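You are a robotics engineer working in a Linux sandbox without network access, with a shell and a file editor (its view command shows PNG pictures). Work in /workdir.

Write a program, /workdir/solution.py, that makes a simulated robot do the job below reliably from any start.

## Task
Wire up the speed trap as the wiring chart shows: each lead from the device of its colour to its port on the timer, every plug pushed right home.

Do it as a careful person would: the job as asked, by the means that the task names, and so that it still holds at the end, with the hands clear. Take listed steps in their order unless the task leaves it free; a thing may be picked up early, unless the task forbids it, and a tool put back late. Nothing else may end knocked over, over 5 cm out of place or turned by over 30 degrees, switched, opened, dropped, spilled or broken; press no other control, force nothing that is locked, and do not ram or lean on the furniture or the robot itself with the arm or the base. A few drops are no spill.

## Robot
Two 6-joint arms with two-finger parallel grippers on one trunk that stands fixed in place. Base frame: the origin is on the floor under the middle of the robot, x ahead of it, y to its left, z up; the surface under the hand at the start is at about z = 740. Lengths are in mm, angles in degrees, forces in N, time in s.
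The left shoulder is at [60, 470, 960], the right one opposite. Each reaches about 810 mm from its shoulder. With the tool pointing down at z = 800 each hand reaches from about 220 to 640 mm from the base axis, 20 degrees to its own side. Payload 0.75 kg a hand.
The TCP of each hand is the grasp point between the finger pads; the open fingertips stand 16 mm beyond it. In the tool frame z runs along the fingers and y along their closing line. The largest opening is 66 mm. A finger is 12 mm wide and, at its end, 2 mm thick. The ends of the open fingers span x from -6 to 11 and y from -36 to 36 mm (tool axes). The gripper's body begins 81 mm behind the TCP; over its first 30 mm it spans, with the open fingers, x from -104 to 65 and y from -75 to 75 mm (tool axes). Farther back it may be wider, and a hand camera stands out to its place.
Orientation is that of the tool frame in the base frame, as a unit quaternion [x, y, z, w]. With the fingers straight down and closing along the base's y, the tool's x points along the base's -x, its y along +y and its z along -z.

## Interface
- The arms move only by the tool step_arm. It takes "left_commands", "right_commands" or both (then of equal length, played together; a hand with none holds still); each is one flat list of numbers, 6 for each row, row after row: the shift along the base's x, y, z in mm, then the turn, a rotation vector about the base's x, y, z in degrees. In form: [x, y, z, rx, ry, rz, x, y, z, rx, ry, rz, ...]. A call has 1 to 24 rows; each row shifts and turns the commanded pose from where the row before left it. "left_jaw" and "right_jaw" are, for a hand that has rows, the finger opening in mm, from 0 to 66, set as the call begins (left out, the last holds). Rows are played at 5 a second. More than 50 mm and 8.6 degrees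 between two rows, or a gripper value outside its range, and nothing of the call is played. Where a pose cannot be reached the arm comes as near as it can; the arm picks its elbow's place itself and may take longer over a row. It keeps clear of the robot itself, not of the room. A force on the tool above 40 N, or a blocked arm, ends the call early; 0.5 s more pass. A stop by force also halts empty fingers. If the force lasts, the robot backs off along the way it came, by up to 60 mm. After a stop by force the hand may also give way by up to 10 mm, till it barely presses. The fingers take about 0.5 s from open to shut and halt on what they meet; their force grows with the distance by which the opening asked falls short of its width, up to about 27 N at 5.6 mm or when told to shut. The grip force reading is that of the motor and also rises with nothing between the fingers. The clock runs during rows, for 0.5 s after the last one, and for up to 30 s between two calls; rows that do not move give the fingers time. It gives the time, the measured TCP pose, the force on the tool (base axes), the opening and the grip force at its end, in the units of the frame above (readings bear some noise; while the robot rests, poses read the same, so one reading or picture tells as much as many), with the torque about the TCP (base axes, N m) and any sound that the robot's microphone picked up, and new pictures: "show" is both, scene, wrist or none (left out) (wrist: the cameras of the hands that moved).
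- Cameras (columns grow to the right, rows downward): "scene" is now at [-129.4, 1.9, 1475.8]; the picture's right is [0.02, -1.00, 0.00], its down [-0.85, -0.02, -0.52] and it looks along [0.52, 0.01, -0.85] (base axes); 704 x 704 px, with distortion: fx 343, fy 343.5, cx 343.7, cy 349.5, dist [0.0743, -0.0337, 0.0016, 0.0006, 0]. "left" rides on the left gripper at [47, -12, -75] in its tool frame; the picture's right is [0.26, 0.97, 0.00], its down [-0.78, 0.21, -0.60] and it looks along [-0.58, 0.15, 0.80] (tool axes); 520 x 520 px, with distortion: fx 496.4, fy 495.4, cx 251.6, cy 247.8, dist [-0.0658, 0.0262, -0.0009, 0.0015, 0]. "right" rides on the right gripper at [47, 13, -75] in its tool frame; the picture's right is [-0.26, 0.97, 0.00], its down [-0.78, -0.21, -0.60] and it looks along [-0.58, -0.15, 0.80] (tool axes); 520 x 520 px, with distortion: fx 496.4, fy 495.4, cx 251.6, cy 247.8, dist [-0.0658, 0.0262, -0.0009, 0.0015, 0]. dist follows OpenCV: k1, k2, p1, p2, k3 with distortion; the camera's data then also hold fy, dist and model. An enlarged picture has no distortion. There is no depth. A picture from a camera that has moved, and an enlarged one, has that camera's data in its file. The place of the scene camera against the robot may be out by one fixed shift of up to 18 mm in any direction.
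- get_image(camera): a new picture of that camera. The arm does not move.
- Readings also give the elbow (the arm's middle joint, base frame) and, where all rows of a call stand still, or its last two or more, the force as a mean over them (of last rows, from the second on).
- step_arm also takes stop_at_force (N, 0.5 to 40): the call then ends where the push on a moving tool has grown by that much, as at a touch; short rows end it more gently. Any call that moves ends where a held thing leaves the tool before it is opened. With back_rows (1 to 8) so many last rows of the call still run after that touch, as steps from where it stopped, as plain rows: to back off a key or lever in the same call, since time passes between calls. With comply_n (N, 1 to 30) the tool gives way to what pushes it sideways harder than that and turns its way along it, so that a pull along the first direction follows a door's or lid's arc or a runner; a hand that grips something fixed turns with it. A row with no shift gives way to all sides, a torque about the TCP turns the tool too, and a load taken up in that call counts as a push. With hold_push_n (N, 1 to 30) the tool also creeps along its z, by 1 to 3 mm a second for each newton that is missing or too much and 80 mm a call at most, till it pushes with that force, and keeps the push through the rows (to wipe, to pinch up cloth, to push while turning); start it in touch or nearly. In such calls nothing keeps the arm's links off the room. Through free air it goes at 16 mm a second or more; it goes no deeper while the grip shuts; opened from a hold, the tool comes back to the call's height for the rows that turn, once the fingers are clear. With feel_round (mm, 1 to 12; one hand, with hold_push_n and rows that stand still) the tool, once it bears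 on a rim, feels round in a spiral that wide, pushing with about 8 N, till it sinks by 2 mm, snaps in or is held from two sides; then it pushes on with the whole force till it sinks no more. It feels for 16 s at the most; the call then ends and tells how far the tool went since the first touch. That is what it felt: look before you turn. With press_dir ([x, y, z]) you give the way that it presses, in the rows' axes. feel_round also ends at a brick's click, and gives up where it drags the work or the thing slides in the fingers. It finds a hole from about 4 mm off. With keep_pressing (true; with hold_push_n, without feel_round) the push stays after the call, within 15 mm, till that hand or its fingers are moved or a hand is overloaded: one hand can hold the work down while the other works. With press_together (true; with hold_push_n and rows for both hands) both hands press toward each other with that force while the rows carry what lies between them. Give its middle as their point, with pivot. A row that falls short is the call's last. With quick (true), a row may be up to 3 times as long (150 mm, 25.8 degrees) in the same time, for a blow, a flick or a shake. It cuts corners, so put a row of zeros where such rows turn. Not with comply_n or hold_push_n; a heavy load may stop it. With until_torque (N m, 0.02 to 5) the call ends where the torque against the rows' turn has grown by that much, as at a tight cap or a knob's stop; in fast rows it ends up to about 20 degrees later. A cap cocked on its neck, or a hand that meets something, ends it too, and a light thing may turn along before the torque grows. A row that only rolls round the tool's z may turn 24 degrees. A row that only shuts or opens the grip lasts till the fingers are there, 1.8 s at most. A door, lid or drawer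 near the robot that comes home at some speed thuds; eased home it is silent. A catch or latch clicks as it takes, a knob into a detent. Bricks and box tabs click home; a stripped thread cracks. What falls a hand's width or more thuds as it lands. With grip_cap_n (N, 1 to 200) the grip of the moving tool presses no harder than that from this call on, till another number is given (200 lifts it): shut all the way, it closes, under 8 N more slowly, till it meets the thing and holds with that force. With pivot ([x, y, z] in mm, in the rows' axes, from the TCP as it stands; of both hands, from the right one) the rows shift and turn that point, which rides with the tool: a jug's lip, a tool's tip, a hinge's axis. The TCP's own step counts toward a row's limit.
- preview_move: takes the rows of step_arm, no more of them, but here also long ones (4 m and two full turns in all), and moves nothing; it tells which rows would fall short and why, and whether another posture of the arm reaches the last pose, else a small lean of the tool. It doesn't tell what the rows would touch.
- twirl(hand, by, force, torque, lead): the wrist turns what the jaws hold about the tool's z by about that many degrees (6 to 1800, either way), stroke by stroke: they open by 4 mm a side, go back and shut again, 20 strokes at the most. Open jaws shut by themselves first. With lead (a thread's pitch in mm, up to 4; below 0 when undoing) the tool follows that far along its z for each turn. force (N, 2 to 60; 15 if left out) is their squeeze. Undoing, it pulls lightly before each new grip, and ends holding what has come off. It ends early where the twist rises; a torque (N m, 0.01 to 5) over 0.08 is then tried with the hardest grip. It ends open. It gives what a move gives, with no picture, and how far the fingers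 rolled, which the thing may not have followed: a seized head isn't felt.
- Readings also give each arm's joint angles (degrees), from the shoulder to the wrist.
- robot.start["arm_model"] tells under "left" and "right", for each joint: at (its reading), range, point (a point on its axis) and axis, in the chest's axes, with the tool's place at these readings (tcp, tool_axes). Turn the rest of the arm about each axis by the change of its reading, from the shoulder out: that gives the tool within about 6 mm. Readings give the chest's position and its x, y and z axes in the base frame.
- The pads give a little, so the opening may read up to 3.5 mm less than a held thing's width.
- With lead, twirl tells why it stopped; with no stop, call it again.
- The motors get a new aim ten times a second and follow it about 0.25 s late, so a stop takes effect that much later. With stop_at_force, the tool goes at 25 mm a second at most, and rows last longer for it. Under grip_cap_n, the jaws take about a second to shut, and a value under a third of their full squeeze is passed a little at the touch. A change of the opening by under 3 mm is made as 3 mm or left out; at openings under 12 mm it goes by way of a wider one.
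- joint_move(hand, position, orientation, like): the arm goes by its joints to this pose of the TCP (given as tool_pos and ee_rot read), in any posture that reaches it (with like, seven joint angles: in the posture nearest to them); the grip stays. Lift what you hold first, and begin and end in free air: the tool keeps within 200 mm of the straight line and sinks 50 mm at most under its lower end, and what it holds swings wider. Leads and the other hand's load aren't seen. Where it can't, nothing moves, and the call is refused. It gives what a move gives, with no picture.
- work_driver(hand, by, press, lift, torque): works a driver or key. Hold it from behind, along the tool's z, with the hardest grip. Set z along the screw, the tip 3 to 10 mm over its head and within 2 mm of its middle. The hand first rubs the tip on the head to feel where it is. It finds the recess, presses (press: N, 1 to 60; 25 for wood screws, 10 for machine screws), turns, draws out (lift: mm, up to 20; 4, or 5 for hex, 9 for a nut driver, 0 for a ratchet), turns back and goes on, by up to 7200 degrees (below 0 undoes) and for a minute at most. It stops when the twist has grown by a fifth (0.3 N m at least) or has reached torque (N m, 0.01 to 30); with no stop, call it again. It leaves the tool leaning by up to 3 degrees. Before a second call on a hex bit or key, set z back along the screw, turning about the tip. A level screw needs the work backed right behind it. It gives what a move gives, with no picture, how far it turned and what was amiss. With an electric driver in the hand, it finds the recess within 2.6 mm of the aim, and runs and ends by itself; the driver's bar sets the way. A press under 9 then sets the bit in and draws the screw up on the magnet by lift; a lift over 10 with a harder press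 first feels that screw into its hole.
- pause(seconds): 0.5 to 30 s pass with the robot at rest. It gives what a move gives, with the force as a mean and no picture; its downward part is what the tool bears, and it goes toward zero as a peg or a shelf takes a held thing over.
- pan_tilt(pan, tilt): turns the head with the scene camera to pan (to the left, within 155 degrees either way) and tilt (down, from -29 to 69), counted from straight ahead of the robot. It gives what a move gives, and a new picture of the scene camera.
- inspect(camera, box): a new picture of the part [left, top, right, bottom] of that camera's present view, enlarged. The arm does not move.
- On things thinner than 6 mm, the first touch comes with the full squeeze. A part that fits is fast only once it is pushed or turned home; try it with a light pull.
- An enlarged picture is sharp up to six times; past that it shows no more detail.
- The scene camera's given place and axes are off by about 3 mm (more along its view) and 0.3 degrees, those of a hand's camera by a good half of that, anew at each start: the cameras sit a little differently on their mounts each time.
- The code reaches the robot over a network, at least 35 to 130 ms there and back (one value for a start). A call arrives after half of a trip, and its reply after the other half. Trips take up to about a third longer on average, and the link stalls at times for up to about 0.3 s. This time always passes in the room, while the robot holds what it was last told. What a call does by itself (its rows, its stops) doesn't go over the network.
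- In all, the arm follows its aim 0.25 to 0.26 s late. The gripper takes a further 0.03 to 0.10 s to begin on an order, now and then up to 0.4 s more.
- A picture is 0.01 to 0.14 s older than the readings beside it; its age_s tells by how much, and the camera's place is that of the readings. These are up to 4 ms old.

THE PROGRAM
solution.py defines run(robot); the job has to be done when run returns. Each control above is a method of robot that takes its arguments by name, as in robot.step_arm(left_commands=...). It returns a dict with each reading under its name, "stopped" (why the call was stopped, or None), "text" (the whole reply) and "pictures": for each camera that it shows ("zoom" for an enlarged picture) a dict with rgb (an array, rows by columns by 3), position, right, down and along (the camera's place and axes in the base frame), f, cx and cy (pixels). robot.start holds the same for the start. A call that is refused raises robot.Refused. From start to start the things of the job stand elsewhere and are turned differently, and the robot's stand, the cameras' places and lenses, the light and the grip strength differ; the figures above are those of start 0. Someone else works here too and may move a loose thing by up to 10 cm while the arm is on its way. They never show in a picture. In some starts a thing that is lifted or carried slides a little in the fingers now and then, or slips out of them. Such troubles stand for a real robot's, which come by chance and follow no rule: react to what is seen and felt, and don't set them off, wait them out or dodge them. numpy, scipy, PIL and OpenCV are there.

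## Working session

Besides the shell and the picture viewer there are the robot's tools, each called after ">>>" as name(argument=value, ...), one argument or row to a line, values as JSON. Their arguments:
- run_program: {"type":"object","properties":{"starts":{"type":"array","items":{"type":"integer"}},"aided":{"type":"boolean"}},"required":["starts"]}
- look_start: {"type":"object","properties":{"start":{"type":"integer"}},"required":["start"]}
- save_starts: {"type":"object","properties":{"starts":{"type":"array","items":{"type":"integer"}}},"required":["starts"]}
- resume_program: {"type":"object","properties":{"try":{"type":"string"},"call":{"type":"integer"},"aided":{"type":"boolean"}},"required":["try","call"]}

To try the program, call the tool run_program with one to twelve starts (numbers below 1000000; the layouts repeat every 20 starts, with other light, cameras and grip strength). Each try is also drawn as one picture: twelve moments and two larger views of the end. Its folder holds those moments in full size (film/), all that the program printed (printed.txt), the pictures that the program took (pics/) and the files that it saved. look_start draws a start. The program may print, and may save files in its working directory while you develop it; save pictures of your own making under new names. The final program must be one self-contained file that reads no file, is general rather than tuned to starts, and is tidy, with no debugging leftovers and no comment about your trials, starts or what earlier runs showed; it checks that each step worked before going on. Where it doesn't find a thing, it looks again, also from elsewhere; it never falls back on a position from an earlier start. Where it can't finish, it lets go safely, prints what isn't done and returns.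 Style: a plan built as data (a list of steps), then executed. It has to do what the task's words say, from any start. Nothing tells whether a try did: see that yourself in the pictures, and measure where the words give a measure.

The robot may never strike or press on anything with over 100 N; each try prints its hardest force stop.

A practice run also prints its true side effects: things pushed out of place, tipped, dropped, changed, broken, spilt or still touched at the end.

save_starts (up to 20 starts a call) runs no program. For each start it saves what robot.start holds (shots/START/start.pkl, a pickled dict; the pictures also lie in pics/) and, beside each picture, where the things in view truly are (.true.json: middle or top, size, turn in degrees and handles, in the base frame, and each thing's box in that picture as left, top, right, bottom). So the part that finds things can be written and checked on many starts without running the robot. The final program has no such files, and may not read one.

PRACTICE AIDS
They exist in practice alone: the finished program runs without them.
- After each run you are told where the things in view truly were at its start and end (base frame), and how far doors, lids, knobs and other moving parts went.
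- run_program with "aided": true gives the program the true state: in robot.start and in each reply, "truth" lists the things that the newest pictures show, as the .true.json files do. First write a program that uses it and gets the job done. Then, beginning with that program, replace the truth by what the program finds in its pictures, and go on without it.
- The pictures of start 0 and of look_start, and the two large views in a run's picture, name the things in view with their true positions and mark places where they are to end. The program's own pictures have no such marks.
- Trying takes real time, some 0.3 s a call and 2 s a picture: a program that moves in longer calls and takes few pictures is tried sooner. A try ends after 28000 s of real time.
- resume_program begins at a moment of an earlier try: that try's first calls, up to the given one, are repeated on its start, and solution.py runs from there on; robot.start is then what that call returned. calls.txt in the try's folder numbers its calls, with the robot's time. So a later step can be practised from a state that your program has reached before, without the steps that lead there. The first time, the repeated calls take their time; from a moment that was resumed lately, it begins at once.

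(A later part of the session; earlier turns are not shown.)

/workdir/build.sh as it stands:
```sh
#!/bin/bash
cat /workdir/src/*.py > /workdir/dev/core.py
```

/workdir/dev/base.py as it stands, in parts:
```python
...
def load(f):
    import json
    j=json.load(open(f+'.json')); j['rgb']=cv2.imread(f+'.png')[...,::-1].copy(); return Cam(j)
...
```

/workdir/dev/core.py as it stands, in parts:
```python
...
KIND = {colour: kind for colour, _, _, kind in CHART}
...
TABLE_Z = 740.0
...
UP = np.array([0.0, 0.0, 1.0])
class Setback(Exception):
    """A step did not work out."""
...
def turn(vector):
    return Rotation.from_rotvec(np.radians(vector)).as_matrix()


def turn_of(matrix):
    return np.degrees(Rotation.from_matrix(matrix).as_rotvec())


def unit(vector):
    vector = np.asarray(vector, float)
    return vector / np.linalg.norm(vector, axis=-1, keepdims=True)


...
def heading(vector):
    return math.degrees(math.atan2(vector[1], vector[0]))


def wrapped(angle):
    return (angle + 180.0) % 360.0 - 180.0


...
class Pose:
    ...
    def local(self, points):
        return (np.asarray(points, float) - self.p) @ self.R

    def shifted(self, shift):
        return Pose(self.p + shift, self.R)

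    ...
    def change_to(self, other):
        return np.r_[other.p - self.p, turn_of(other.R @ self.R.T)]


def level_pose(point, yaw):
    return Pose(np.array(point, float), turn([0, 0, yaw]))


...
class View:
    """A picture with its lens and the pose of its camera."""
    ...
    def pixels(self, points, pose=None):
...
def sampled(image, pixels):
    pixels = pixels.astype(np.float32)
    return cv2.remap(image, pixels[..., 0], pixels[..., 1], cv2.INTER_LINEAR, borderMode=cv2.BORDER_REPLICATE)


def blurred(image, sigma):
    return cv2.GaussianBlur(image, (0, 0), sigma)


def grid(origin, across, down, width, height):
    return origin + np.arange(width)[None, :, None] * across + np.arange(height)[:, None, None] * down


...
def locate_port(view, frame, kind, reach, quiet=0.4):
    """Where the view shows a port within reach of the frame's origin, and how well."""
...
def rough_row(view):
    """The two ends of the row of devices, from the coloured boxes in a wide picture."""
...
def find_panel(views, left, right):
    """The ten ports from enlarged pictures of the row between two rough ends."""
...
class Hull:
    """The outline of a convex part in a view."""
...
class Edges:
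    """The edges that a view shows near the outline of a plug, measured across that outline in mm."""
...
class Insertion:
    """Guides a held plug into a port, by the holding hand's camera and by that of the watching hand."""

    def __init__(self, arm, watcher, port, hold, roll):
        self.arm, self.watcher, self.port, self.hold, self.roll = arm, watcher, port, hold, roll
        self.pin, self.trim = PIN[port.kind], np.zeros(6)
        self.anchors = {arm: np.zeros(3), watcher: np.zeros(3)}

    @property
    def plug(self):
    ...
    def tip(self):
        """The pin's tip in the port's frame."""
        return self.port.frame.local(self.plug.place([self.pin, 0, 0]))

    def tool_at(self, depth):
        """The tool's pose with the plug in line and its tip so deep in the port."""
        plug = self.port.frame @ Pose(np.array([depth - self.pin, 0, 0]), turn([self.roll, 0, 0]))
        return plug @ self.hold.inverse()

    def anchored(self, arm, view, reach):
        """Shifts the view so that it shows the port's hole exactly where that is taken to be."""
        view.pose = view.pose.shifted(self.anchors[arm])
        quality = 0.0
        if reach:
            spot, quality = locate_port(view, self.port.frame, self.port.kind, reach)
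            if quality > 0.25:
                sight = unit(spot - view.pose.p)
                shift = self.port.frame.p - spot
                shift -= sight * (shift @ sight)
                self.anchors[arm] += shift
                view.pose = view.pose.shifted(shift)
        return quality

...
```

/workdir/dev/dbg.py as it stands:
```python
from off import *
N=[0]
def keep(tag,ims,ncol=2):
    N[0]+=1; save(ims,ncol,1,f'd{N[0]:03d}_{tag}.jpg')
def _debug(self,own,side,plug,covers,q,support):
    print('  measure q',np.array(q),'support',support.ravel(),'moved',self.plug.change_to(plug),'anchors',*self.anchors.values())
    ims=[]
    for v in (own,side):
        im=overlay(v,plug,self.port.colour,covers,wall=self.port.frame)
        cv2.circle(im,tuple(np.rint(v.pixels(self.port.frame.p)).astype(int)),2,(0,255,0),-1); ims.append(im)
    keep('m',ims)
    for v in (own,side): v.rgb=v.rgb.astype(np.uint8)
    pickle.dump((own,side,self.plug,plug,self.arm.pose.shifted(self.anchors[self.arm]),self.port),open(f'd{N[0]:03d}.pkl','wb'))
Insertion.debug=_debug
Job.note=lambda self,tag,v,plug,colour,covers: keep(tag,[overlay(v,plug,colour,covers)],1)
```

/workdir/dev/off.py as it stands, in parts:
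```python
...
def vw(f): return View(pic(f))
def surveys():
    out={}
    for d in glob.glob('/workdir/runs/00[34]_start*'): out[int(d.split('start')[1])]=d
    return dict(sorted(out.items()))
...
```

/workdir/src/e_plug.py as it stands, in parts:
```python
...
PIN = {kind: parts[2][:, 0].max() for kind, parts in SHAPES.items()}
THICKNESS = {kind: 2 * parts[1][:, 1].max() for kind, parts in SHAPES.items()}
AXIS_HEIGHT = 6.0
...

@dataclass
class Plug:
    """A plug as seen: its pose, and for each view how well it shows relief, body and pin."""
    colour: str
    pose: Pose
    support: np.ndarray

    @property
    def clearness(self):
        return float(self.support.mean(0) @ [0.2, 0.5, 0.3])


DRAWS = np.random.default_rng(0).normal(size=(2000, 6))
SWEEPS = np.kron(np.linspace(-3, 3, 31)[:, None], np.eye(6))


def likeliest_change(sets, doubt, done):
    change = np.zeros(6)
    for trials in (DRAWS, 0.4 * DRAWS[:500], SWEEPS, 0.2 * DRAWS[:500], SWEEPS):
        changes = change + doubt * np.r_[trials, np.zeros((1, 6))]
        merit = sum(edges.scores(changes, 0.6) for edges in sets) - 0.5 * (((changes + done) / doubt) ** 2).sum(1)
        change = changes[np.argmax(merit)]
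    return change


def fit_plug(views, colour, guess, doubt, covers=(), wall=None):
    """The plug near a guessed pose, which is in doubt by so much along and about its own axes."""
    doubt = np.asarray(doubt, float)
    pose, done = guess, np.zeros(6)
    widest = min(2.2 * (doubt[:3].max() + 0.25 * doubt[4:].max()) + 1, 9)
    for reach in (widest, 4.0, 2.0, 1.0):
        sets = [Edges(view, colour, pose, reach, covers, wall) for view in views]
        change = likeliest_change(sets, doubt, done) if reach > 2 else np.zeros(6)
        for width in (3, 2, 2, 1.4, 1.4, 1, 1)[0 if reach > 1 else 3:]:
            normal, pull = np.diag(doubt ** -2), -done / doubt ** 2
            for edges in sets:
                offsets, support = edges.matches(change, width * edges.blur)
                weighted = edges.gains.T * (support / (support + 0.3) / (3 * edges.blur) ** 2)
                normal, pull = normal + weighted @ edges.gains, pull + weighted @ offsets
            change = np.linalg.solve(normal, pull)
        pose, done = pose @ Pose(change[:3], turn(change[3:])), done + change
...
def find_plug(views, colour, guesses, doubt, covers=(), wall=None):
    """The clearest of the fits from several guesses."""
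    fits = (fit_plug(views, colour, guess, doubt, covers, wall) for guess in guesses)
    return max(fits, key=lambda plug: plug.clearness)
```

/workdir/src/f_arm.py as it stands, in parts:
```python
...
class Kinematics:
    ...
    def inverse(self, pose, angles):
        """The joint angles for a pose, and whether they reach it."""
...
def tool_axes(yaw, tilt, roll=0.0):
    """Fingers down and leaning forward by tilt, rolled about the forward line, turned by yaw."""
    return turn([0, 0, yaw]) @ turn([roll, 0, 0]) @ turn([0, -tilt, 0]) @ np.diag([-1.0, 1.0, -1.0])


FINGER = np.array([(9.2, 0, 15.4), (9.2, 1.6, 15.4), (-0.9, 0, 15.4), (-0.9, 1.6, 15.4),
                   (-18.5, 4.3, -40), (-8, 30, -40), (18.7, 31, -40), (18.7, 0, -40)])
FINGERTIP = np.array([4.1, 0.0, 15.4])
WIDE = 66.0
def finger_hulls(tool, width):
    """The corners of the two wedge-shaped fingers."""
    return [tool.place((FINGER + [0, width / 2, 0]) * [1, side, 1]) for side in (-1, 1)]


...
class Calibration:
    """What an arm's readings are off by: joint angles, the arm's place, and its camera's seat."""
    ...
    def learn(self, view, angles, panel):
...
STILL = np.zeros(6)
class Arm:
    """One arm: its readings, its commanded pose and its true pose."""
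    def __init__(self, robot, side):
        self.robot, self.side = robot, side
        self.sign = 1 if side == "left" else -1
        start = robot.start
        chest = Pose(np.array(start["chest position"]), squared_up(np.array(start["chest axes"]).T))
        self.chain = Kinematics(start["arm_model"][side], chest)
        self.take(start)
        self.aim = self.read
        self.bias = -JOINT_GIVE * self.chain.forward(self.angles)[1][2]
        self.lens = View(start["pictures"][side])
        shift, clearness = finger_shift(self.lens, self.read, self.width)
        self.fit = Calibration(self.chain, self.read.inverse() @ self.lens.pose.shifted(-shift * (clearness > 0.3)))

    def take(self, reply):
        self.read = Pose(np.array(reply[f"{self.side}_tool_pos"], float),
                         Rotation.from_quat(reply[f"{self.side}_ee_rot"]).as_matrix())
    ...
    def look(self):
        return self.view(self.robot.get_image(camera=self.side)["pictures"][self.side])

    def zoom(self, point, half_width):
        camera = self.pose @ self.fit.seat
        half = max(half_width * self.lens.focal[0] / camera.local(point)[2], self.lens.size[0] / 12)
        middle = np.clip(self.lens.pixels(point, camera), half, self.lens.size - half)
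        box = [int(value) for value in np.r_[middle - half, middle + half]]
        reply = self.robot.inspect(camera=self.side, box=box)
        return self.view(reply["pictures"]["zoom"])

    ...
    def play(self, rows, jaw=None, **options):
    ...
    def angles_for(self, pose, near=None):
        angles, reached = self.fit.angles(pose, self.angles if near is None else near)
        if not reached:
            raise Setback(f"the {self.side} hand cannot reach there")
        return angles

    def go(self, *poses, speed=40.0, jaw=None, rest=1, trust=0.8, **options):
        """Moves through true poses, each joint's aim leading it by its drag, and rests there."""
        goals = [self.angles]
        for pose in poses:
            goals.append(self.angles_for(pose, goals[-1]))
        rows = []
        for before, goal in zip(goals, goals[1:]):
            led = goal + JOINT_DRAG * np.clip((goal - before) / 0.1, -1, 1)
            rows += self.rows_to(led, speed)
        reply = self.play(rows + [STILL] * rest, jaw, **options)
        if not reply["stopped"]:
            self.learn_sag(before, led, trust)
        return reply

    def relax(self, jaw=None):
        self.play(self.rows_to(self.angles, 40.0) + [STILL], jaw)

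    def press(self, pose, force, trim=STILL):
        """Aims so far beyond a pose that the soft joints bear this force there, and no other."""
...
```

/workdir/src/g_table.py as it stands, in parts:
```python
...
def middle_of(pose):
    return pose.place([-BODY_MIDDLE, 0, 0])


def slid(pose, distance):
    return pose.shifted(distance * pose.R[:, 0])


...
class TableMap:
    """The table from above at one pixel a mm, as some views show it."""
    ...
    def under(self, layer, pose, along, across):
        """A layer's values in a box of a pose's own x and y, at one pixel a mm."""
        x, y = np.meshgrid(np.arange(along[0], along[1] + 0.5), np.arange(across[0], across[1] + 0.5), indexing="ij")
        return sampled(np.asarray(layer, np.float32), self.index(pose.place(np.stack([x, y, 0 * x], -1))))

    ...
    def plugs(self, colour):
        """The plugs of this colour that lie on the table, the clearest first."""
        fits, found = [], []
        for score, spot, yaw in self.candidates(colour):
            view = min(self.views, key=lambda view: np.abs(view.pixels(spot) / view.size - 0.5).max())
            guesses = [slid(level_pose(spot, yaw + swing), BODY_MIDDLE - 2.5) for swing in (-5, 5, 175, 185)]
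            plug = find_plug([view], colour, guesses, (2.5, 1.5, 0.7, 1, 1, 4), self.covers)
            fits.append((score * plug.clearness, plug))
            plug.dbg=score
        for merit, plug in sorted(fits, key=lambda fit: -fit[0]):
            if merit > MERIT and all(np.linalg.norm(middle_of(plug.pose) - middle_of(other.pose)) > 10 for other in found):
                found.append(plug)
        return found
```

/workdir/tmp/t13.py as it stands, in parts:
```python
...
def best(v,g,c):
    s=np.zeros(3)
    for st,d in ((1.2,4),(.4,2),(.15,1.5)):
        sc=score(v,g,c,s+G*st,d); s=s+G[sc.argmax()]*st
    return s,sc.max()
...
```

```bash
cd /workdir; python3 - <<'E'
s=open('src/f_arm.py').read()
s=s.replace('''        self.fit = Calibration(self.chain, self.read.inverse() @ self.lens.pose.shifted(-shift * (clearness > 0.3)))
''','''        self.fit = Calibration(self.chain, self.read.inverse() @ self.lens.pose.shifted(-shift * (clearness > 0.3)))
        self.resting = Pose(np.array([300, self.sign * 470, 930.0]), tool_axes(0, 15))
        self.resting_angles = self.angles_for(self.resting)
''')
s=s.replace('''    def go(self, *poses''','''    def ease(self, *poses):
        """By how much the joints keep clear of their limits, a stretched elbow and a straight wrist."""
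        angles, margins = self.resting_angles, []
        for pose in poses:
            angles, reached = self.fit.angles(pose, angles)
            if not reached:
                return -90.0
            margins += [angles[2] - 40, angles[4] - 15, np.abs(self.chain.limits - angles[:, None]).min() - 4]
        return min(margins)

    def park(self):
        if np.linalg.norm(self.pose.p - self.resting.p) > 30:
            self.go(self.resting, jaw=WIDE, rest=0, trust=0.0)

    def go(self, *poses''')
open('src/f_arm.py','w').write(s)

s=open('src/e_plug.py').read()
s=s.replace('''        return float(self.support.mean(0) @ [0.2, 0.5, 0.3])
''','''        return float(self.support.mean(0) @ [0.2, 0.5, 0.3])

    @property
    def body_clearness(self):
        return float(self.support.mean(0) @ [0.3, 0.7, 0.0])
''')
open('src/e_plug.py','w').write(s)

s=open('src/g_table.py').read()
s=s.replace("            plug.dbg=score\n","")
s+='''@dataclass
class Grip:
    """Where the fingers come down: how far behind a plug's front, and how far from its two sides."""
    back: float
    gaps: tuple
    cost: float


FIRM_GRIPS = {18: 0.0, 15.5: 1.0, 20.5: 1.0, 13: 3.0, 23: 3.0}
LOOSE_GRIPS = {**FIRM_GRIPS, 10: 4.0, 7: 5.0, 4: 7.0, 34: 6.0}
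GAPS = {6.5: 0.0, 5: 0.7, 3.8: 2.0, 2.8: 4.0}
BLOCKED = 16.0


def best_grip(table, plug, backs):
    """The grip for which the fewest other things lie on the plug or in the fingers' way."""
    half, wide = THICKNESS[KIND[plug.colour]] / 2, 25
    box = (-45, 10), (-wide, wide)
    x, y = np.meshgrid(np.arange(-45, 11), np.arange(-wide, wide + 1), indexing="ij")
    others = np.max([table.layers[colour] for colour in KIND if colour != plug.colour], 0)
    own = table.under(table.layers[plug.colour], plug.pose, *box) * (np.abs(y) > half + 3)
    clutter = blurred((np.maximum(table.under(others, plug.pose, *box), own) > 0.75).astype(np.float32), 1.0)
    grips = []
    for back, awkward in backs.items():
        beside = clutter * (np.abs(x + back + 1) < 7)
        sides = [min((price + beside[(side * y > half) & (side * y < half + gap + 2.5)].sum(), gap)
                     for gap, price in GAPS.items()) for side in (1, -1)]
        cost = awkward + sides[0][0] + sides[1][0] + 0.5 * beside[np.abs(y) <= half].sum()
        grips.append(Grip(back, (sides[0][1], sides[1][1]), float(cost)))
    return min(grips, key=lambda grip: grip.cost)


def plug_gap(views, port, covers=()):
    """How far the plug in a port stands out from its home, or None if no plug is seen there."""
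    guesses = [slid(port.frame, -gap) for gap in (0, 3, 6)]
    plug = find_plug(views, port.colour, guesses, (1.5, 0.5, 0.5, 1, 2, 2), covers, port.frame)
    return -port.frame.local(plug.pose.p)[0] if plug.body_clearness > 0.35 else None


'''
open('src/g_table.py','w').write(s)
E
cat > src/h_hand.py <<'E'
# ---------------------------------------------------------------- one plug into one port

HAND_BODY = np.array([(x, y, -81.0) for x in np.linspace(-104, 65, 9) for y in (-75, 0, 75)])
CARRY_HEIGHT = 65.0
HOME_GAP = 1.2
SHOULDER_GRIP = 35.0


def usual_hold(tilt, back=18.0):
    """A lying plug in the tool's frame, when the fingertips stand on the table so far behind its front."""
    axes = tool_axes(0, tilt)
    height = -(FINGER @ axes[2]).min() - AXIS_HEIGHT
    return Pose(np.array([-back - axes[0] @ FINGERTIP, 0, height]), axes).inverse()


def backed_off(tool, distance, behind=0.0):
    return tool @ Pose(np.array([behind, 0, -distance]), np.eye(3))


def hand_is_clear(panel, tool):
    """Whether the gripper's body stays above the devices, and the fingers in front of them."""
    x, y, z = panel.frame.local(tool.place(HAND_BODY)).T
    roof = np.where(x > 62, 133, np.where(y < panel.span[0] + 62, 113, 87))
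    fingers = panel.frame.local(np.vstack(finger_hulls(tool, 24)))
    return bool(np.all((x < -2) | (z > roof)) and fingers[:, 0].max() < -1 and z.min() > 25)


def check_hold(arm, kind):
    if abs(arm.width - (THICKNESS[kind] - 1.2)) > 2.0:
        raise Setback(f"the {arm.side} hand does not hold the plug")


class Insertion:
    """Guides a held plug into a port, by the holding hand's camera and by that of the watching hand."""

    def __init__(self, panel, port, arm, watcher, hold, roll):
        self.panel, self.port, self.arm, self.watcher, self.hold, self.roll = panel, port, arm, watcher, hold, roll
        self.pin, self.trim = PIN[port.kind], np.zeros(6)
        self.anchors = {arm: np.zeros(3), watcher: np.zeros(3)}

    @property
    def plug(self):
        return self.arm.pose @ self.hold

    @property
    def tip(self):
        """The pin's tip in the port's frame."""
        return self.port.frame.local(self.plug.place([self.pin, 0, 0]))

    def tool_at(self, depth):
        """The tool's pose with the plug in line and its tip so deep in the port."""
        plug = self.port.frame @ Pose(np.array([depth - self.pin, 0, 0]), turn([self.roll, 0, 0]))
        return plug @ self.hold.inverse()

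    def watch(self, place):
        self.watcher.go(place, jaw=WIDE, rest=3)
        self.watcher.fit.learn(self.watcher.look(), self.watcher.angles, self.panel)

    def anchored(self, arm, view, reach):
        """Shifts the view so that it shows the port's hole exactly where that is taken to be."""
        view.pose = view.pose.shifted(self.anchors[arm])
        if reach:
            spot, quality = locate_port(view, self.port.frame, self.port.kind, reach)
            if quality > 0.3:
                sight = unit(spot - view.pose.p)
                shift = self.port.frame.p - spot
                shift -= sight * (shift @ sight)
                self.anchors[arm] += shift
                view.pose = view.pose.shifted(shift)
        return view

    def measure(self, reach=0.0):
        """Sees how the plug sits in the fingers; looks further round if it is not where it was."""
        views = [self.anchored(self.arm, self.arm.look(), reach),
                 self.anchored(self.watcher, self.watcher.zoom(self.plug.place([-4, 0, 0]), 42), reach)]
        tool = self.arm.pose.shifted(self.anchors[self.arm])
        covers = finger_hulls(tool, self.arm.width + 1.2)
        scene = views, self.port.colour
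        plug = fit_plug(*scene, self.plug, (2, 1, 1, 1.5, 2.5, 2), covers, self.port.frame)
        if plug.body_clearness < 0.55:
            pivot = Pose(np.array([-18.0, 0, 0]), np.eye(3))
            guesses = [self.plug @ pivot @ Pose(np.array([slide, 0, drop]), turn([0, pitch, 0])) @ pivot.inverse()
                       for slide in (-6, 0, 6) for drop in (-2, 2) for pitch in (-16, 0, 16)]
            plug = find_plug(*scene, guesses + [plug.pose], (2.5, 1.2, 1.5, 1.5, 5, 2), covers, self.port.frame)
        if plug.body_clearness < 0.3:
            raise Setback("the plug is not seen in the fingers")
        self.hold = self.arm.pose.inverse() @ plug.pose

    def approach(self, *depths):
        for depth in depths:
            self.arm.go(self.tool_at(depth), speed=1.0 if depth > -12 else 3.0, trust=0.45 if depth < 0 else 0.0)
            check_hold(self.arm, self.port.kind)

    def push(self, force):
        arm = self.arm
        arm.press(self.tool_at(self.tip[0] + 0.5), force * self.panel.inward, self.trim)
        self.trim = self.trim + 0.5 * (arm.angles_for(self.tool_at(self.tip[0])) - arm.angles)

    def line_up(self):
        """Brings the tip close before the port, until two looks agree on how the plug sits."""
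        for depth, reach in ((-18, 7), (-11, 3), (-11, 3), (-11, 3)):
            self.approach(depth - 3, depth)
            before = self.plug
            self.measure(reach)
            if self.arm.ease(self.tool_at(self.pin)) < -12 or not hand_is_clear(self.panel, self.tool_at(self.pin - 3)):
                raise Setback("the plug sits askew in the fingers")
            if depth > -15 and np.linalg.norm(before.change_to(self.plug)[:3]) < 1.5:
                return

    def enter(self):
        """Feeds the pin into the hole. Tells whether it went in."""
        for _ in range(3):
            self.approach(-7, -4, -1.5)
            if np.linalg.norm(self.tip[1:]) < 0.8:
                break
        self.approach(3)
        self.trim = np.zeros(6)
        for force in (3, 6, 8):
            self.push(force)
        self.measure()
        return self.tip[0] > 2.0 and np.linalg.norm(self.tip[1:]) < 1.6

    def insert(self):
        for _ in range(4):
            self.line_up()
            if self.enter():
                return
            self.arm.relax()
        raise Setback("the pin does not go into the port")

    def drive_home(self):
        """Pushes ever harder until the plug is seen to be home, or has slid as far as the fingers allow."""
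        for force in (11, 14, 17, 19, 21, 24, 27):
            self.push(force)
            if force > 17 and self.tip[0] > self.pin - 0.6:
                self.measure()
                if self.tip[0] > self.pin - 0.3 or not hand_is_clear(self.panel, self.tool_at(self.pin + 1)):
                    return

    def let_go(self):
        self.arm.relax()
        self.arm.relax(jaw=THICKNESS[self.port.kind] + 13)
        self.arm.go(backed_off(self.arm.pose, 50), speed=15, trust=0.0)

    def gap(self):
        view = self.anchored(self.watcher, self.watcher.zoom(slid(self.port.frame, -14).p, 42), 0)
        return plug_gap([view], self.port)

    def push_again(self, tilt, gap):
        """Takes a plug that stands out of its port behind its body, and pushes on its shoulder."""
        self.hold, self.trim = usual_hold(tilt, SHOULDER_GRIP).shifted([0, 0, -1.5]), np.zeros(6)
        tool = self.tool_at(self.pin - gap)
        self.arm.go(backed_off(tool, 45), backed_off(tool, 20), speed=20, jaw=22)
        self.arm.go(backed_off(tool, 8), speed=5)
        self.arm.go(tool, speed=3)
        self.arm.play([STILL] * 4, jaw=0)
        for force in (6, 12, 17, 22, 27):
            self.push(force)
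        self.let_go()


E
cat > src/i_job.py <<'E'
# ---------------------------------------------------------------- the job

@dataclass
class Stance:
    """How a hand holds a plug: the fingers' lean, and the roll about the pin at the port."""
    arm: Arm
    tilt: float
    roll: float = 0.0
    cost: float = 0.0


@dataclass
class Move:
    """One plug is taken, and either plugged in or laid down where it can be taken better."""
    port: Port
    plug: Plug
    stance: Stance
    direct: bool
    cost: float


TILTS = {18: 0.0, 25: 1.0, 32: 2.5}
ROLLS = {0: 0.0, 10: 2.0, 20: 4.0}


class Job:
    def __init__(self, robot):
        self.robot = robot
        self.arms = [Arm(robot, "left"), Arm(robot, "right")]
        self.wide = self.panel = self.table = None
        self.stances, self.loose, self.gaps = {}, {}, {}
        self.home = set()

    def other(self, arm):
        return self.arms[arm is self.arms[0]]

    def park(self):
        for arm in self.arms:
            arm.park()

    # -- looking

    def scene_zoom(self, point, half=62):
        middle = np.clip(self.wide.pixels(point), half, self.wide.size - half)
        box = [int(value) for value in np.r_[middle - half, middle + half]]
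        return View(self.robot.inspect(camera="scene", box=box)["pictures"]["zoom"])

    def find_ports(self):
        self.park()
        self.wide = View(self.robot.get_image(camera="scene")["pictures"]["scene"])
        left, right = rough_row(self.wide)
        views = [self.scene_zoom(left + share * (right - left)) for share in (0.17, 0.5, 0.83)]
        self.panel = find_panel(views, left, right)

    def calibrate(self, arm):
        panel = self.panel
        end = panel.span[arm.sign > 0] - arm.sign * 60
        for back, height, yaw in ((190, 130, 0), (150, 100, 20), (220, 160, -15)):
            place = Pose(panel.frame.place([-back, end, height]), tool_axes(panel.yaw - arm.sign * yaw, 22))
            arm.go(place, jaw=WIDE, rest=2)
            if arm.fit.learn(arm.look(), arm.angles, panel) >= 4:
                return arm.park()
        raise Setback(f"the {arm.side} hand's camera does not find the devices")

    def survey(self):
        """Maps the table, finds the loose plugs, and sees that those in the ports are still home."""
        self.park()
        panel = self.panel
        low, high = panel.span[0] - 110, panel.span[1] + 45
        views = [self.scene_zoom(panel.frame.place([-125, low + share * (high - low), 0])) for share in (0.18, 0.5, 0.82)]
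        self.table = TableMap(views, panel, (-290, low), (0, high))
        for name in list(self.home):
            port = panel.ports[name]
            view = min(views, key=lambda view: np.abs(view.pixels(port.frame.p) / view.size - 0.5).max())
            gap = plug_gap([view], port)
            if gap is None and locate_port(view, port.frame, port.kind, 1.5)[1] > 0.35:
                self.home.discard(name)
            elif gap is not None and gap > 2.5:
                self.home.discard(name)
                self.gaps[name] = gap
        for colour in KIND:
            count = sum(port.colour == colour and name not in self.home and name not in self.gaps
                        for name, port in panel.ports.items())
            self.loose[colour] = self.table.plugs(colour)[:count] if count else []

    # -- choosing

    def port_stances(self, port):
        """The ways in which a hand reaches a port, the easiest first."""
        if port.name not in self.stances:
            found = []
            for arm in self.arms:
                for tilt, roll in ((tilt, roll) for tilt in TILTS for roll in ROLLS if not roll or port.kind != "flat"):
                    trial = Insertion(self.panel, port, arm, None, usual_hold(tilt), -arm.sign * roll)
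                    ease = arm.ease(trial.tool_at(-45).shifted(30 * UP), trial.tool_at(trial.pin + 3))
                    if ease > 0 and hand_is_clear(self.panel, trial.tool_at(trial.pin)):
                        cost = TILTS[tilt] + ROLLS[roll] + 0.15 * max(20 - ease, 0)
                        found.append(Stance(arm, tilt, trial.roll, cost))
            self.stances[port.name] = sorted(found, key=lambda stance: stance.cost)
        return self.stances[port.name]

    def can_take(self, stance, pose, margin=0.0):
        tool = pose @ usual_hold(stance.tilt).inverse()
        return hand_is_clear(self.panel, tool) and stance.arm.ease(backed_off(tool, 55, 12), tool) > margin

    def watch_place(self, watcher, port):
        mount = watcher.fit.mount
        sight = unit([0, 0, 22] - mount.p)
        for yaw, tilt in ((68, 37), (60, 35), (76, 37), (52, 32)):
            axes = tool_axes(self.panel.yaw - watcher.sign * yaw, tilt)
            for distance in range(310, 520, 30):
                tool = Pose(port.frame.p - axes @ (mount.p + distance * sight), axes)
                if watcher.ease(tool) > 0:
                    return tool
        raise Setback(f"the {watcher.side} hand finds no place from which to watch {port.name}")

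    def partner(self, port):
        return next(other for other in self.panel.ports.values() if other.colour == port.colour and other is not port)

    def harm(self, port, plug):
        """How much a cord that runs out from this port would cover the other loose plugs."""
        side = np.sign(port.frame.local(self.partner(port).frame.p)[1])
        spots = [port.frame.local(middle_of(other.pose))
                 for plugs in self.loose.values() for other in plugs if other is not plug]
        return sum(math.exp(-((y - side * 0.002 * max(-x - 40, 0) ** 2) / 20) ** 2) for x, y, _ in spots)

    def moves(self, port):
        for plug in self.loose[port.colour]:
            across = [other.pose.p - plug.pose.p for other in self.loose[port.colour] if other is not plug]
            twisted = any(way @ (self.partner(port).frame.p - port.frame.p) < 0 for way in across)
            cost = 10 * self.harm(port, plug) + 3 * twisted
            grip = best_grip(self.table, plug, FIRM_GRIPS)
            stance = next((stance for stance in self.port_stances(port) if self.can_take(stance, plug.pose)), None)
            if stance and grip.cost < BLOCKED:
                yield Move(port, plug, stance, True, cost + 0.5 * grip.cost + 0.3 * stance.cost)
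                continue
            grip = best_grip(self.table, plug, LOOSE_GRIPS)
            arms = sorted(self.arms, key=lambda arm: -arm.sign * plug.pose.p[1])
            stances = (Stance(arm, tilt) for tilt in (18, 26, 10, 34) for arm in arms)
            stance = next((stance for stance in stances if self.can_take(stance, plug.pose)), None)
            if stance:
                yield Move(port, plug, stance, False, cost + 0.5 * grip.cost + 2)

    def free_spot(self, port, stance, start):
        """A bare place where this hand can lay a plug down, and from which one can take it to its port."""
        table, panel = self.table, self.panel
        blocked = np.maximum(table.clutter, ~table.shown)
        spots = [panel.frame @ level_pose([x, y, AXIS_HEIGHT], yaw) for x in range(-190, -45, 15)
                 for y in range(int(panel.span[0]), int(panel.span[1]), 12) for yaw in (-24, 0, 24)]

        def cost(spot):
            clutter = table.under(blocked, spot, (-34, 14), (-19, 19)).sum()
            clutter += 0.2 * table.under(blocked, spot, (-60, 22), (-30, 30)).sum()
            way = np.linalg.norm(spot.p - start.p) + 0.3 * np.linalg.norm(spot.p - port.frame.p)
            return clutter + 0.3 * way + 0.5 * abs(wrapped(heading(spot.R[:, 0]) - panel.yaw))

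        takers = self.port_stances(port)
        for spot in sorted(spots, key=cost):
            if self.can_take(stance, spot) and any(self.can_take(taker, spot, 10) for taker in takers):
                return spot
        raise Setback("there is no free place for the plug")

    # -- doing

    def pick(self, stance, plug, backs):
        """Takes a plug from the table. Returns how it sits in the tool's frame."""
        arm, panel, kind = stance.arm, self.panel, KIND[plug.colour]
        arm.go(backed_off(plug.pose @ usual_hold(stance.tilt).inverse(), 55, 12), jaw=WIDE, rest=2)
        view = arm.look()
        arm.fit.learn(view, arm.angles, panel)
        middle = middle_of(plug.pose)
        spot = panel.frame.local(middle)[:2]
        table = TableMap([view], panel, spot - 70, spot + 70, finger_hulls(arm.pose, WIDE))
        near = [seen for seen in table.plugs(plug.colour) if np.linalg.norm(middle_of(seen.pose) - middle) < 15]
        if not near:
            raise Setback(f"the {plug.colour} plug is no longer where it was seen")
        grip = best_grip(table, near[0], backs)
        lying = level_pose(np.r_[near[0].pose.p[:2], panel.table + AXIS_HEIGHT], heading(near[0].pose.R[:, 0]))
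        hold = usual_hold(stance.tilt, grip.back)
        tool = (lying @ hold.inverse()).shifted(lying.R[:, 1] * (grip.gaps[0] - grip.gaps[1]) / 2)
        arm.go(tool.shifted(34 * UP), tool.shifted(24 * UP), speed=15, jaw=THICKNESS[kind] + sum(grip.gaps))
        arm.go(tool.shifted(15 * UP), speed=5, trust=0.6)
        arm.go(tool.shifted(-1.0 * UP), speed=4, trust=0.0, stop_at_force=25)
        arm.relax()
        arm.play([STILL] * 4, jaw=0)
        seen = arm.pose.local(lying.place([-grip.back, 0, 0])) - hold.place([-grip.back, 0, 0])
        if grip.back < SHOULDER_GRIP - 5:
            check_hold(arm, kind)
        arm.go(arm.pose.shifted((CARRY_HEIGHT - AXIS_HEIGHT) * UP), speed=15, trust=0.0)
        return hold.shifted(seen * [1, 0, 1])

    def lay_down(self, stance, hold, spot):
        arm, tool = stance.arm, spot @ usual_hold(stance.tilt).inverse()
        arm.go(tool.shifted((CARRY_HEIGHT - AXIS_HEIGHT) * UP), tool.shifted(15 * UP), speed=20)
        arm.go(tool.shifted(1.5 * UP), speed=5, trust=0.0, stop_at_force=25)
        arm.relax(jaw=arm.width + 11)
        arm.go(backed_off(arm.pose, 60), speed=15, trust=0.0)

    def relay(self, move):
        spot = self.free_spot(move.port, move.stance, move.plug.pose)
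        hold = self.pick(move.stance, move.plug, LOOSE_GRIPS)
        self.lay_down(move.stance, hold, spot)

    def plug_in(self, move):
        port, stance, arm = move.port, move.stance, move.stance.arm
        watcher = self.other(arm)
        place = self.watch_place(watcher, port)
        hold = self.pick(stance, move.plug, FIRM_GRIPS)
        insertion = Insertion(self.panel, port, arm, watcher, hold, stance.roll)
        try:
            arm.go(insertion.tool_at(-45).shifted(30 * UP), insertion.tool_at(-26), speed=20)
            check_hold(arm, port.kind)
            insertion.watch(place)
            insertion.insert()
        except Setback:
            watcher.park()
            if arm.width > 3:
                arm.go(arm.pose.shifted(-25 * self.panel.inward), speed=5)
                arm.go(arm.pose.shifted(30 * UP), speed=15)
                self.lay_down(stance, hold, self.free_spot(port, stance, insertion.plug))
            raise
        insertion.drive_home()
        insertion.let_go()
        self.settle(insertion, stance)

    def settle(self, insertion, stance):
        """Sees whether a plug is home, and pushes it again while it stands out."""
        name = insertion.port.name
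        self.gaps.pop(name, None)
        for tries_left in (2, 1, 0):
            gap = insertion.gap()
            if gap is None:
                raise Setback(f"no plug is seen in {name}")
            if gap < HOME_GAP:
                return self.home.add(name)
            if tries_left:
                insertion.push_again(stance.tilt, gap)
        self.gaps[name] = gap
        raise Setback(f"the plug in {name} does not go home")

    def reseat(self, port):
        stance = self.port_stances(port)[0]
        watcher = self.other(stance.arm)
        insertion = Insertion(self.panel, port, stance.arm, watcher, usual_hold(stance.tilt), stance.roll)
        insertion.watch(self.watch_place(watcher, port))
        self.settle(insertion, stance)

    def withdraw(self):
        """Opens the fingers a little, lifts the hands clear and parks them."""
        for arm in self.arms:
            if arm.pose.p[2] < TABLE_Z + 90:
                arm.relax(jaw=max(arm.width + 10, 22) if arm.width < 20 else None)
                arm.go(backed_off(arm.pose, 55), speed=15, trust=0.0)
        self.park()


E
cat > src/j_run.py <<'E'
# ---------------------------------------------------------------- the plan

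def run(robot):
    job = Job(robot)
    job.find_ports()
    for arm in job.arms:
        job.calibrate(arm)
    tries = {name: 0 for name in job.panel.ports}
    for _ in range(30):
        job.survey()
        todo = [port for name, port in job.panel.ports.items() if name not in job.home and tries[name] < 5]
        if not todo:
            break
        try:
            out = [port for port in todo if port.name in job.gaps]
            if out:
                tries[out[0].name] += 1
                job.reseat(out[0])
                continue
            moves = [move for port in todo for move in job.moves(port)]
            if not moves:
                break
            move = min(moves, key=lambda move: move.cost + 3 * tries[move.port.name] * 0)
            tries[move.port.name] += 1
            (job.plug_in if move.direct else job.relay)(move)
        except Setback as trouble:
            print("SETBACK", trouble)
            job.withdraw()
    print("not done:", [name for name in job.panel.ports if name not in job.home])
E
./build.sh; cat > tmp/t17.py <<'E'
import sys; sys.path.insert(0,'dev')
from off import *
P=pickle.load(open('tmp/panels.pkl','rb'))
class Rb: pass
for s in map(int,sys.argv[1:]):
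    d=surveys()[s]; pn=P[s]; rb=Rb(); rb.start=pickle.load(open(f'shots/{s}/start.pkl','rb'))
    job=Job(rb); job.panel=pn
    vs=[vw(f) for f in sorted(glob.glob(d+'/pics/*zoom.png'))[1:]]
    job.table=TableMap(vs,pn,(-230,-330),(0,335)); job.loose={c:job.table.plugs(c)[:2] for c in KIND}
    print(s,pn.frame.p); t0=time.time()
    for port in sorted(pn.ports.values(),key=lambda p:-p.frame.p[1]):
        st=job.port_stances(port)
        o='%-13s'%port.name
        for a in job.arms:
            mine=[x for x in st if x.arm is a]
            if mine:
                w=job.other(a); wp=job.watch_place(w,port)
                o+=' %s t%d r%3d c%.1f w%3.0f/%3.0f |'%(a.side[0],mine[0].tilt,mine[0].roll,mine[0].cost,np.linalg.norm(wp.p-port.frame.p),heading(wp.R[:,2]))
            else: o+=' '*28+'|'
        for m in job.moves(port): o+=' %s%s t%d r%d %.1f;'%('' if m.direct else 'RELAY ',m.stance.arm.side[0],m.stance.tilt,m.stance.roll,m.cost)
        print(o)
    print(time.time()-t0)
    ms=[m for p in pn.ports.values() for m in job.moves(p) if not m.direct]
    if ms: t0=time.time(); sp=job.free_spot(ms[0].port,ms[0].stance,ms[0].plug.pose); print('spot',ms[0].port.name,sp.p,time.time()-t0)
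E
python3 tmp/t17.py 0 1 4 10
```

```text
0 [515.98  48.1  737.83]
POWER         l t18 r  0 c1.4 w281/ 68 |                            | l t18 r0 5.1; l t18 r0 8.1;
RESET         l t18 r  0 c0.7 w221/ 68 |                            | l t18 r0 10.1; l t18 r0 3.2;
START         l t18 r  0 c0.0 w221/ 68 |                            | l t32 r0 14.2; l t18 r0 10.0;
timer DC IN   l t18 r  0 c0.0 w221/ 68 |                            | l t18 r0 5.1; l t18 r0 0.0;
timer START   l t18 r  0 c0.6 w221/ 68 |                            | l t32 r0 10.0; l t18 r0 12.5;
timer RESET   l t18 r  0 c1.6 w221/ 68 | r t25 r 20 c7.3 w222/-68 | l t18 r0 11.8; l t18 r0 8.8;
timer OUT     l t25 r  0 c3.6 w221/ 68 | r t32 r  0 c5.0 w222/-68 | r t32 r0 4.1; RELAY r t18 r0 7.6;
timer FINISH  l t18 r-20 c6.3 w221/ 68 | r t18 r  0 c2.0 w222/-68 | l t18 r-20 8.4; l t18 r-20 11.4;
FINISH                                   | r t18 r  0 c0.3 w222/-68 | RELAY l t18 r0 5.6; RELAY l t18 r0 2.6;
DISPLAY                                  | r t18 r  0 c0.0 w222/-68 | r t18 r0 7.8; r t18 r0 0.0;
0.7388219833374023
spot timer OUT [400.8  -88.75 743.83] 0.505408525466919
1 [551.81 108.46 740.83]
POWER         l t18 r  0 c1.3 w372/ 68 |                            | l t18 r0 3.4; l t18 r0 0.4;
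RESET         l t18 r  0 c0.9 w282/ 68 |                            | l t18 r0 0.3; l t18 r0 12.2;
START         l t18 r  0 c0.1 w222/ 68 |                            | l t18 r0 7.4; RELAY r t18 r0 12.4;
timer DC IN   l t18 r  0 c0.0 w222/ 68 |                            | l t18 r0 1.1; l t18 r0 8.1;
timer START   l t18 r  0 c0.2 w222/ 68 |                            | l t18 r0 5.0; RELAY r t18 r0 4.0;
timer RESET   l t18 r  0 c1.0 w222/ 68 |                            | l t18 r0 10.9; l t18 r0 7.9;
timer OUT     l t18 r  0 c2.2 w222/ 68 |                            | RELAY r t18 r0 14.3; RELAY r t18 r0 11.3;
timer FINISH  l t18 r-10 c4.7 w222/ 68 | r t32 r 20 c8.6 w223/-68 | l t18 r-10 11.6; l t18 r-10 14.1;
FINISH        l t32 r-20 c9.3 w222/ 68 | r t25 r  0 c3.1 w223/-68 | l t32 r-20 15.9; l t32 r-20 12.9;
DISPLAY                                  | r t18 r  0 c0.4 w223/-68 | r t18 r0 0.1; r t18 r0 8.3;
0.7120132446289062
spot timer START [362.09  29.78 746.83] 0.6059882640838623
4 [507.6   83.41 739.5 ]
POWER         l t18 r  0 c1.7 w310/ 68 |                            | l t18 r0 8.1; l t18 r0 11.1;
RESET         l t18 r  0 c1.1 w250/ 68 |                            | RELAY l t10 r0 7.5; RELAY l t10 r0 5.0;
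START         l t18 r  0 c0.3 w220/ 68 |                            | l t18 r0 10.4; l t18 r0 7.4;
timer DC IN   l t18 r  0 c0.0 w220/ 68 |                            | l t18 r0 12.9; l t18 r0 0.0;
timer START   l t18 r  0 c0.0 w220/ 68 |                            | l t18 r0 1.6; l t18 r0 4.6;
timer RESET   l t18 r  0 c0.5 w220/ 68 |                            | RELAY l t10 r0 11.7; RELAY l t10 r0 8.7;
timer OUT     l t18 r  0 c1.6 w220/ 68 |                            | RELAY r t18 r0 12.7; RELAY r t18 r0 15.7;
timer FINISH  l t25 r  0 c3.7 w220/ 68 | r t25 r  0 c3.5 w216/-68 | l t25 r0 14.2; l t25 r0 11.2;
FINISH        l t32 r-20 c9.0 w220/ 68 | r t18 r  0 c0.8 w216/-68 | l t32 r-20 8.5; r t32 r0 9.6;
DISPLAY                                  | r t18 r  0 c0.0 w216/-68 | r t18 r0 3.9; r t18 r0 0.0;
0.7449684143066406
spot timer RESET [452.54 281.39 745.5 ] 0.7014846801757812
10 [507.55  55.4  746.24]
POWER         l t18 r  0 c1.3 w279/ 68 |                            | l t18 r0 2.1; l t18 r0 5.1;
RESET         l t18 r  0 c0.6 w219/ 68 |                            | l t18 r0 9.6; l t18 r0 3.4;
START         l t18 r  0 c0.0 w219/ 68 |                            | l t25 r0 8.3; RELAY r t18 r0 12.7;
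timer DC IN   l t18 r  0 c0.0 w219/ 68 |                            | l t18 r0 6.3; l t18 r0 0.0;
timer START   l t18 r  0 c0.1 w219/ 68 |                            | l t25 r0 3.3; RELAY r t18 r0 2.0;
timer RESET   l t18 r  0 c1.1 w219/ 68 | r t25 r 20 c7.1 w224/-68 | l t18 r0 9.1; l t18 r0 6.1;
timer OUT     l t25 r  0 c2.9 w219/ 68 | r t32 r  0 c4.9 w224/-68 | r t32 r0 14.7; r t32 r0 11.7;
timer FINISH  l t25 r-10 c5.3 w219/ 68 | r t18 r  0 c1.9 w224/-68 | r t25 r0 2.4; r t18 r0 5.0;
FINISH                                   | r t18 r  0 c0.1 w224/-68 | r t25 r0 13.4; r t18 r0 10.1;
DISPLAY                                  | r t18 r  0 c0.0 w224/-68 | r t18 r0 0.0; r t18 r0 6.5;
0.6555075645446777
spot timer START [392.42  84.89 752.24] 1.2419562339782715
```

```bash
cd /workdir; sed -i 's/^TILTS = .*/TILTS = {18: 0.0, 12: 0.8, 25: 1.0, 32: 2.5, 6: 3.0}/' src/i_job.py
cat > dev/trace.py <<'E'


# ======== development trace
import pickle, time as _time, functools
np.set_printoptions(precision=2, suppress=True, linewidth=220)
_N = [0]; _T = [0.0]; _LAST = {}
def _log(*a): print('%6.1f' % _T[0], *a)
def _save(tag, ims, ncol=2):
    _N[0] += 1
    ims = [np.clip(i, 0, 255).astype(np.uint8) for i in ims]
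    h = max(i.shape[0] for i in ims); w = max(i.shape[1] for i in ims)
    ims = [cv2.copyMakeBorder(i, 0, h - i.shape[0], 0, w - i.shape[1], 0) for i in ims]
    cv2.imwrite(f'd{_N[0]:03d}_{tag}.jpg', np.hstack(ims)[..., ::-1]); return f'd{_N[0]:03d}'
def _overlay(v, pose, colour, covers=(), wall=None):
    im = np.clip(v.rgb, 0, 255).astype(np.uint8).copy()
    e = Edges(v, colour, pose, 1.0, covers, wall)
    for c in covers: cv2.polylines(im, [Hull(v, c).pixels.astype(np.int32)], True, (0, 255, 255), 1)
    for p in v.pixels(e.points): cv2.circle(im, tuple(np.rint(p * 16).astype(int)), 10, (255, 0, 255), -1, cv2.LINE_AA, 4)
    return im
def _mosaic(views, points):
    image = np.zeros(points.shape, np.float32); best = np.zeros(points.shape[:2])
    for view in views:
        pixels = view.pixels(points); inset = np.minimum(pixels, view.size - 1 - pixels).min(-1); b = inset > best
        image[b] = sampled(view.rgb, pixels)[b]; best[b] = inset[b]
    return image
def _wrap(owner, name, after=None, before=None):
    old = getattr(owner, name) if not isinstance(owner, dict) else owner[name]
    def new(*a, **k):
        if before: before(*a, **k)
        try: r = old(*a, **k)
        except Setback as e:
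            if after and name in ('measure',): after(None, *a, **k)
            raise
        if after: after(r, *a, **k)
        return r
    if isinstance(owner, dict): owner[name] = new
    else: setattr(owner, name, new)
_G = globals()
def _take(r, self, reply):
    _T[0] = reply.get('t', _T[0])
    if reply.get('stopped'): _log('  !! stopped', self.side, reply['stopped'], '|', reply['text'][:160].replace('\n', ' '), self.force)
_wrap(Arm, 'take', _take)
def _fit(r, views, colour, guess, doubt, covers=(), wall=None): _LAST['fit'] = (r, views, covers, wall); _LAST['n'] = _LAST.get('n', 0) + 1
_wrap(_G, 'fit_plug', _fit); _wrap(_G, 'find_plug', _fit)
_wrap(_G, 'locate_port', lambda r, *a, **k: _LAST.setdefault('q', []).append(round(r[1], 2)))
_wrap(Calibration, 'learn', lambda r, self, view, *a: _log('  learn', r, self.mean[:9]))
def _pre_measure(self, *a, **k): _LAST.update(n=0, q=[], plug=self.plug)
def _measure(r, self, *a, **k):
    plug, views, covers, wall = _LAST['fit']; n = _LAST['n']
    ims = [_overlay(v, plug.pose, plug.colour, covers, wall) for v in views]
    for im, v in zip(ims, views): cv2.circle(im, tuple(np.rint(v.pixels(self.port.frame.p)).astype(int)), 2, (0, 255, 0), -1)
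    f = _save('m', ims)
    _log('  measure', f, 'n', n, 'q', _LAST['q'], 'sup', plug.support.ravel(), 'moved', _LAST['plug'].change_to(plug.pose), 'tip', self.tip, turn_of(self.plug.R), 'anch', *self.anchors.values())
_wrap(Insertion, 'measure', _measure, _pre_measure)
_wrap(Insertion, 'approach', lambda r, self, *d: _log('  approach', d, self.tip, turn_of(self.plug.R), self.arm.force))
_wrap(Insertion, 'push', lambda r, self, f: _log('  push', f, self.tip, turn_of(self.plug.R), self.arm.force, self.arm.width))
_wrap(Insertion, 'push_again', None, lambda self, *a: _log('  PUSH AGAIN', a))
def _gap(r, self):
    plug, views, covers, wall = _LAST['fit']
    _log('  gap', _save('gap', [_overlay(views[0], plug.pose, plug.colour, covers, wall)]), r, plug.support)
_wrap(Insertion, 'gap', _gap)
_wrap(_G, 'plug_gap', lambda r, views, port, *a: _LAST.setdefault('gaps', {}).update({port.name: (None if r is None else round(r, 1), round(_LAST['fit'][0].body_clearness, 2))}))
def _survey(r, self):
    t = self.table; pn = self.panel
    pts = grid(pn.frame.place([40, t.corner[1] + 20, 6]), -pn.left / 1.3, -pn.inward / 1.3, int(1.3 * (t.points.shape[1] + 20)), 430)
    im = _mosaic(t.views, pts).clip(0, 255).astype(np.uint8).copy()
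    for c, plugs in self.loose.items():
        for p in plugs:
            a, b = ((np.array([40, t.corner[1] + 20]) - pn.frame.local(p.pose.place([[8, 0, 0], [-28, 0, 0]]))[:, :2])[:, ::-1] * 1.3).astype(int)
            cv2.line(im, tuple(map(int, a)), tuple(map(int, b)), (255, 0, 255), 1); cv2.circle(im, tuple(map(int, a)), 2, (0, 0, 0), -1)
    f = _save('survey', [im])
    _log('SURVEY', f, 'home', len(self.home), _LAST.get('gaps'), {c[0]: [round(p.clearness, 2) for p in ps] for c, ps in self.loose.items() if ps})
    if 'panel' not in _LAST: _LAST['panel'] = 1; pickle.dump([(p.name, p.colour, p.frame.p, p.frame.R, p.label) for p in pn.ports.values()], open('panel.pkl', 'wb'))
_wrap(Job, 'survey', _survey, lambda self: _LAST.update(gaps={}))
def _move(self, m): _log('MOVE', 'plug' if m.direct else 'relay', m.port.colour, m.port.name, m.stance.arm.side, 'tilt', m.stance.tilt, 'roll', m.stance.roll, 'cost %.1f' % m.cost, self.panel.frame.local(m.plug.pose.p)[:2], 'yaw %.0f' % heading(m.plug.pose.R[:, 0]))
_wrap(Job, 'plug_in', None, _move); _wrap(Job, 'relay', None, _move)
def _grip(r, table, plug, backs):
    if len(table.views) == 1:
        cl = np.dstack([table.layers['white'] * 255, table.layers['dark'] * 255, table.clutter * 255.]).astype(np.float32)
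        f = _save('hover', [_overlay(table.views[0], plug.pose, plug.colour, table.covers), cv2.resize(cl, None, fx=2, fy=2)])
        _log('  hover', f, r, 'clear %.2f' % plug.clearness, 'z %.1f' % (plug.pose.p[2] - table.panel.table), 'moved', (plug.pose.p - _LAST['target'].pose.p)[:2])
_wrap(_G, 'best_grip', _grip)
def _prepick(self, stance, plug, backs): _LAST['target'] = plug; _LAST['pick'] = self.panel
def _postpick(r, self, *a): _LAST['pick'] = None
_wrap(Job, 'pick', _postpick, _prepick)
def _go(r, self, *poses, **k):
    if k.get('stop_at_force'): _log('  down', poses[-1].change_to(self.pose), self.force)
_wrap(Arm, 'go', _go)
def _hold(arm, kind):
    if _LAST.get('pick'): _log('  width', arm.width)
_wrap(_G, 'check_hold', None, _hold)
_wrap(Job, 'free_spot', lambda r, self, *a: _log('  spot', self.panel.frame.local(r.p)[:2], heading(r.R[:, 0])))
_run = run
def run(robot):
    try: _run(robot)
    finally: print('\n' * 40 + 'end t=%.0f' % _T[0])
E
cat > build.sh <<'E'
#!/bin/bash
# build.sh [clean]: dev/core.py always; solution.py with the trace unless "clean"
cd /workdir; cat src/*.py > dev/core.py
if [ "$1" = clean ]; then cp dev/core.py solution.py; else cat dev/core.py dev/trace.py > solution.py; fi
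E
./build.sh; python3 tmp/t17.py 4 | head -8; python3 -c "import solution"
```

```text
4 [507.6   83.41 739.5 ]
POWER         l t12 r  0 c1.3 w310/ 68 |                            | l t12 r0 8.0; l t12 r0 11.0;
RESET         l t12 r  0 c0.9 w250/ 68 |                            | l t12 r0 5.7; l t12 r0 3.3;
START         l t18 r  0 c0.3 w220/ 68 |                            | l t18 r0 10.4; l t18 r0 7.4;
timer DC IN   l t18 r  0 c0.0 w220/ 68 |                            | l t18 r0 12.9; l t18 r0 0.0;
timer START   l t18 r  0 c0.0 w220/ 68 |                            | l t18 r0 1.6; l t18 r0 4.6;
timer RESET   l t18 r  0 c0.5 w220/ 68 |                            | l t12 r0 10.3; l t12 r0 7.3;
timer OUT     l t18 r  0 c1.6 w220/ 68 |                            | RELAY r t18 r0 12.7; RELAY r t18 r0 15.7;
```

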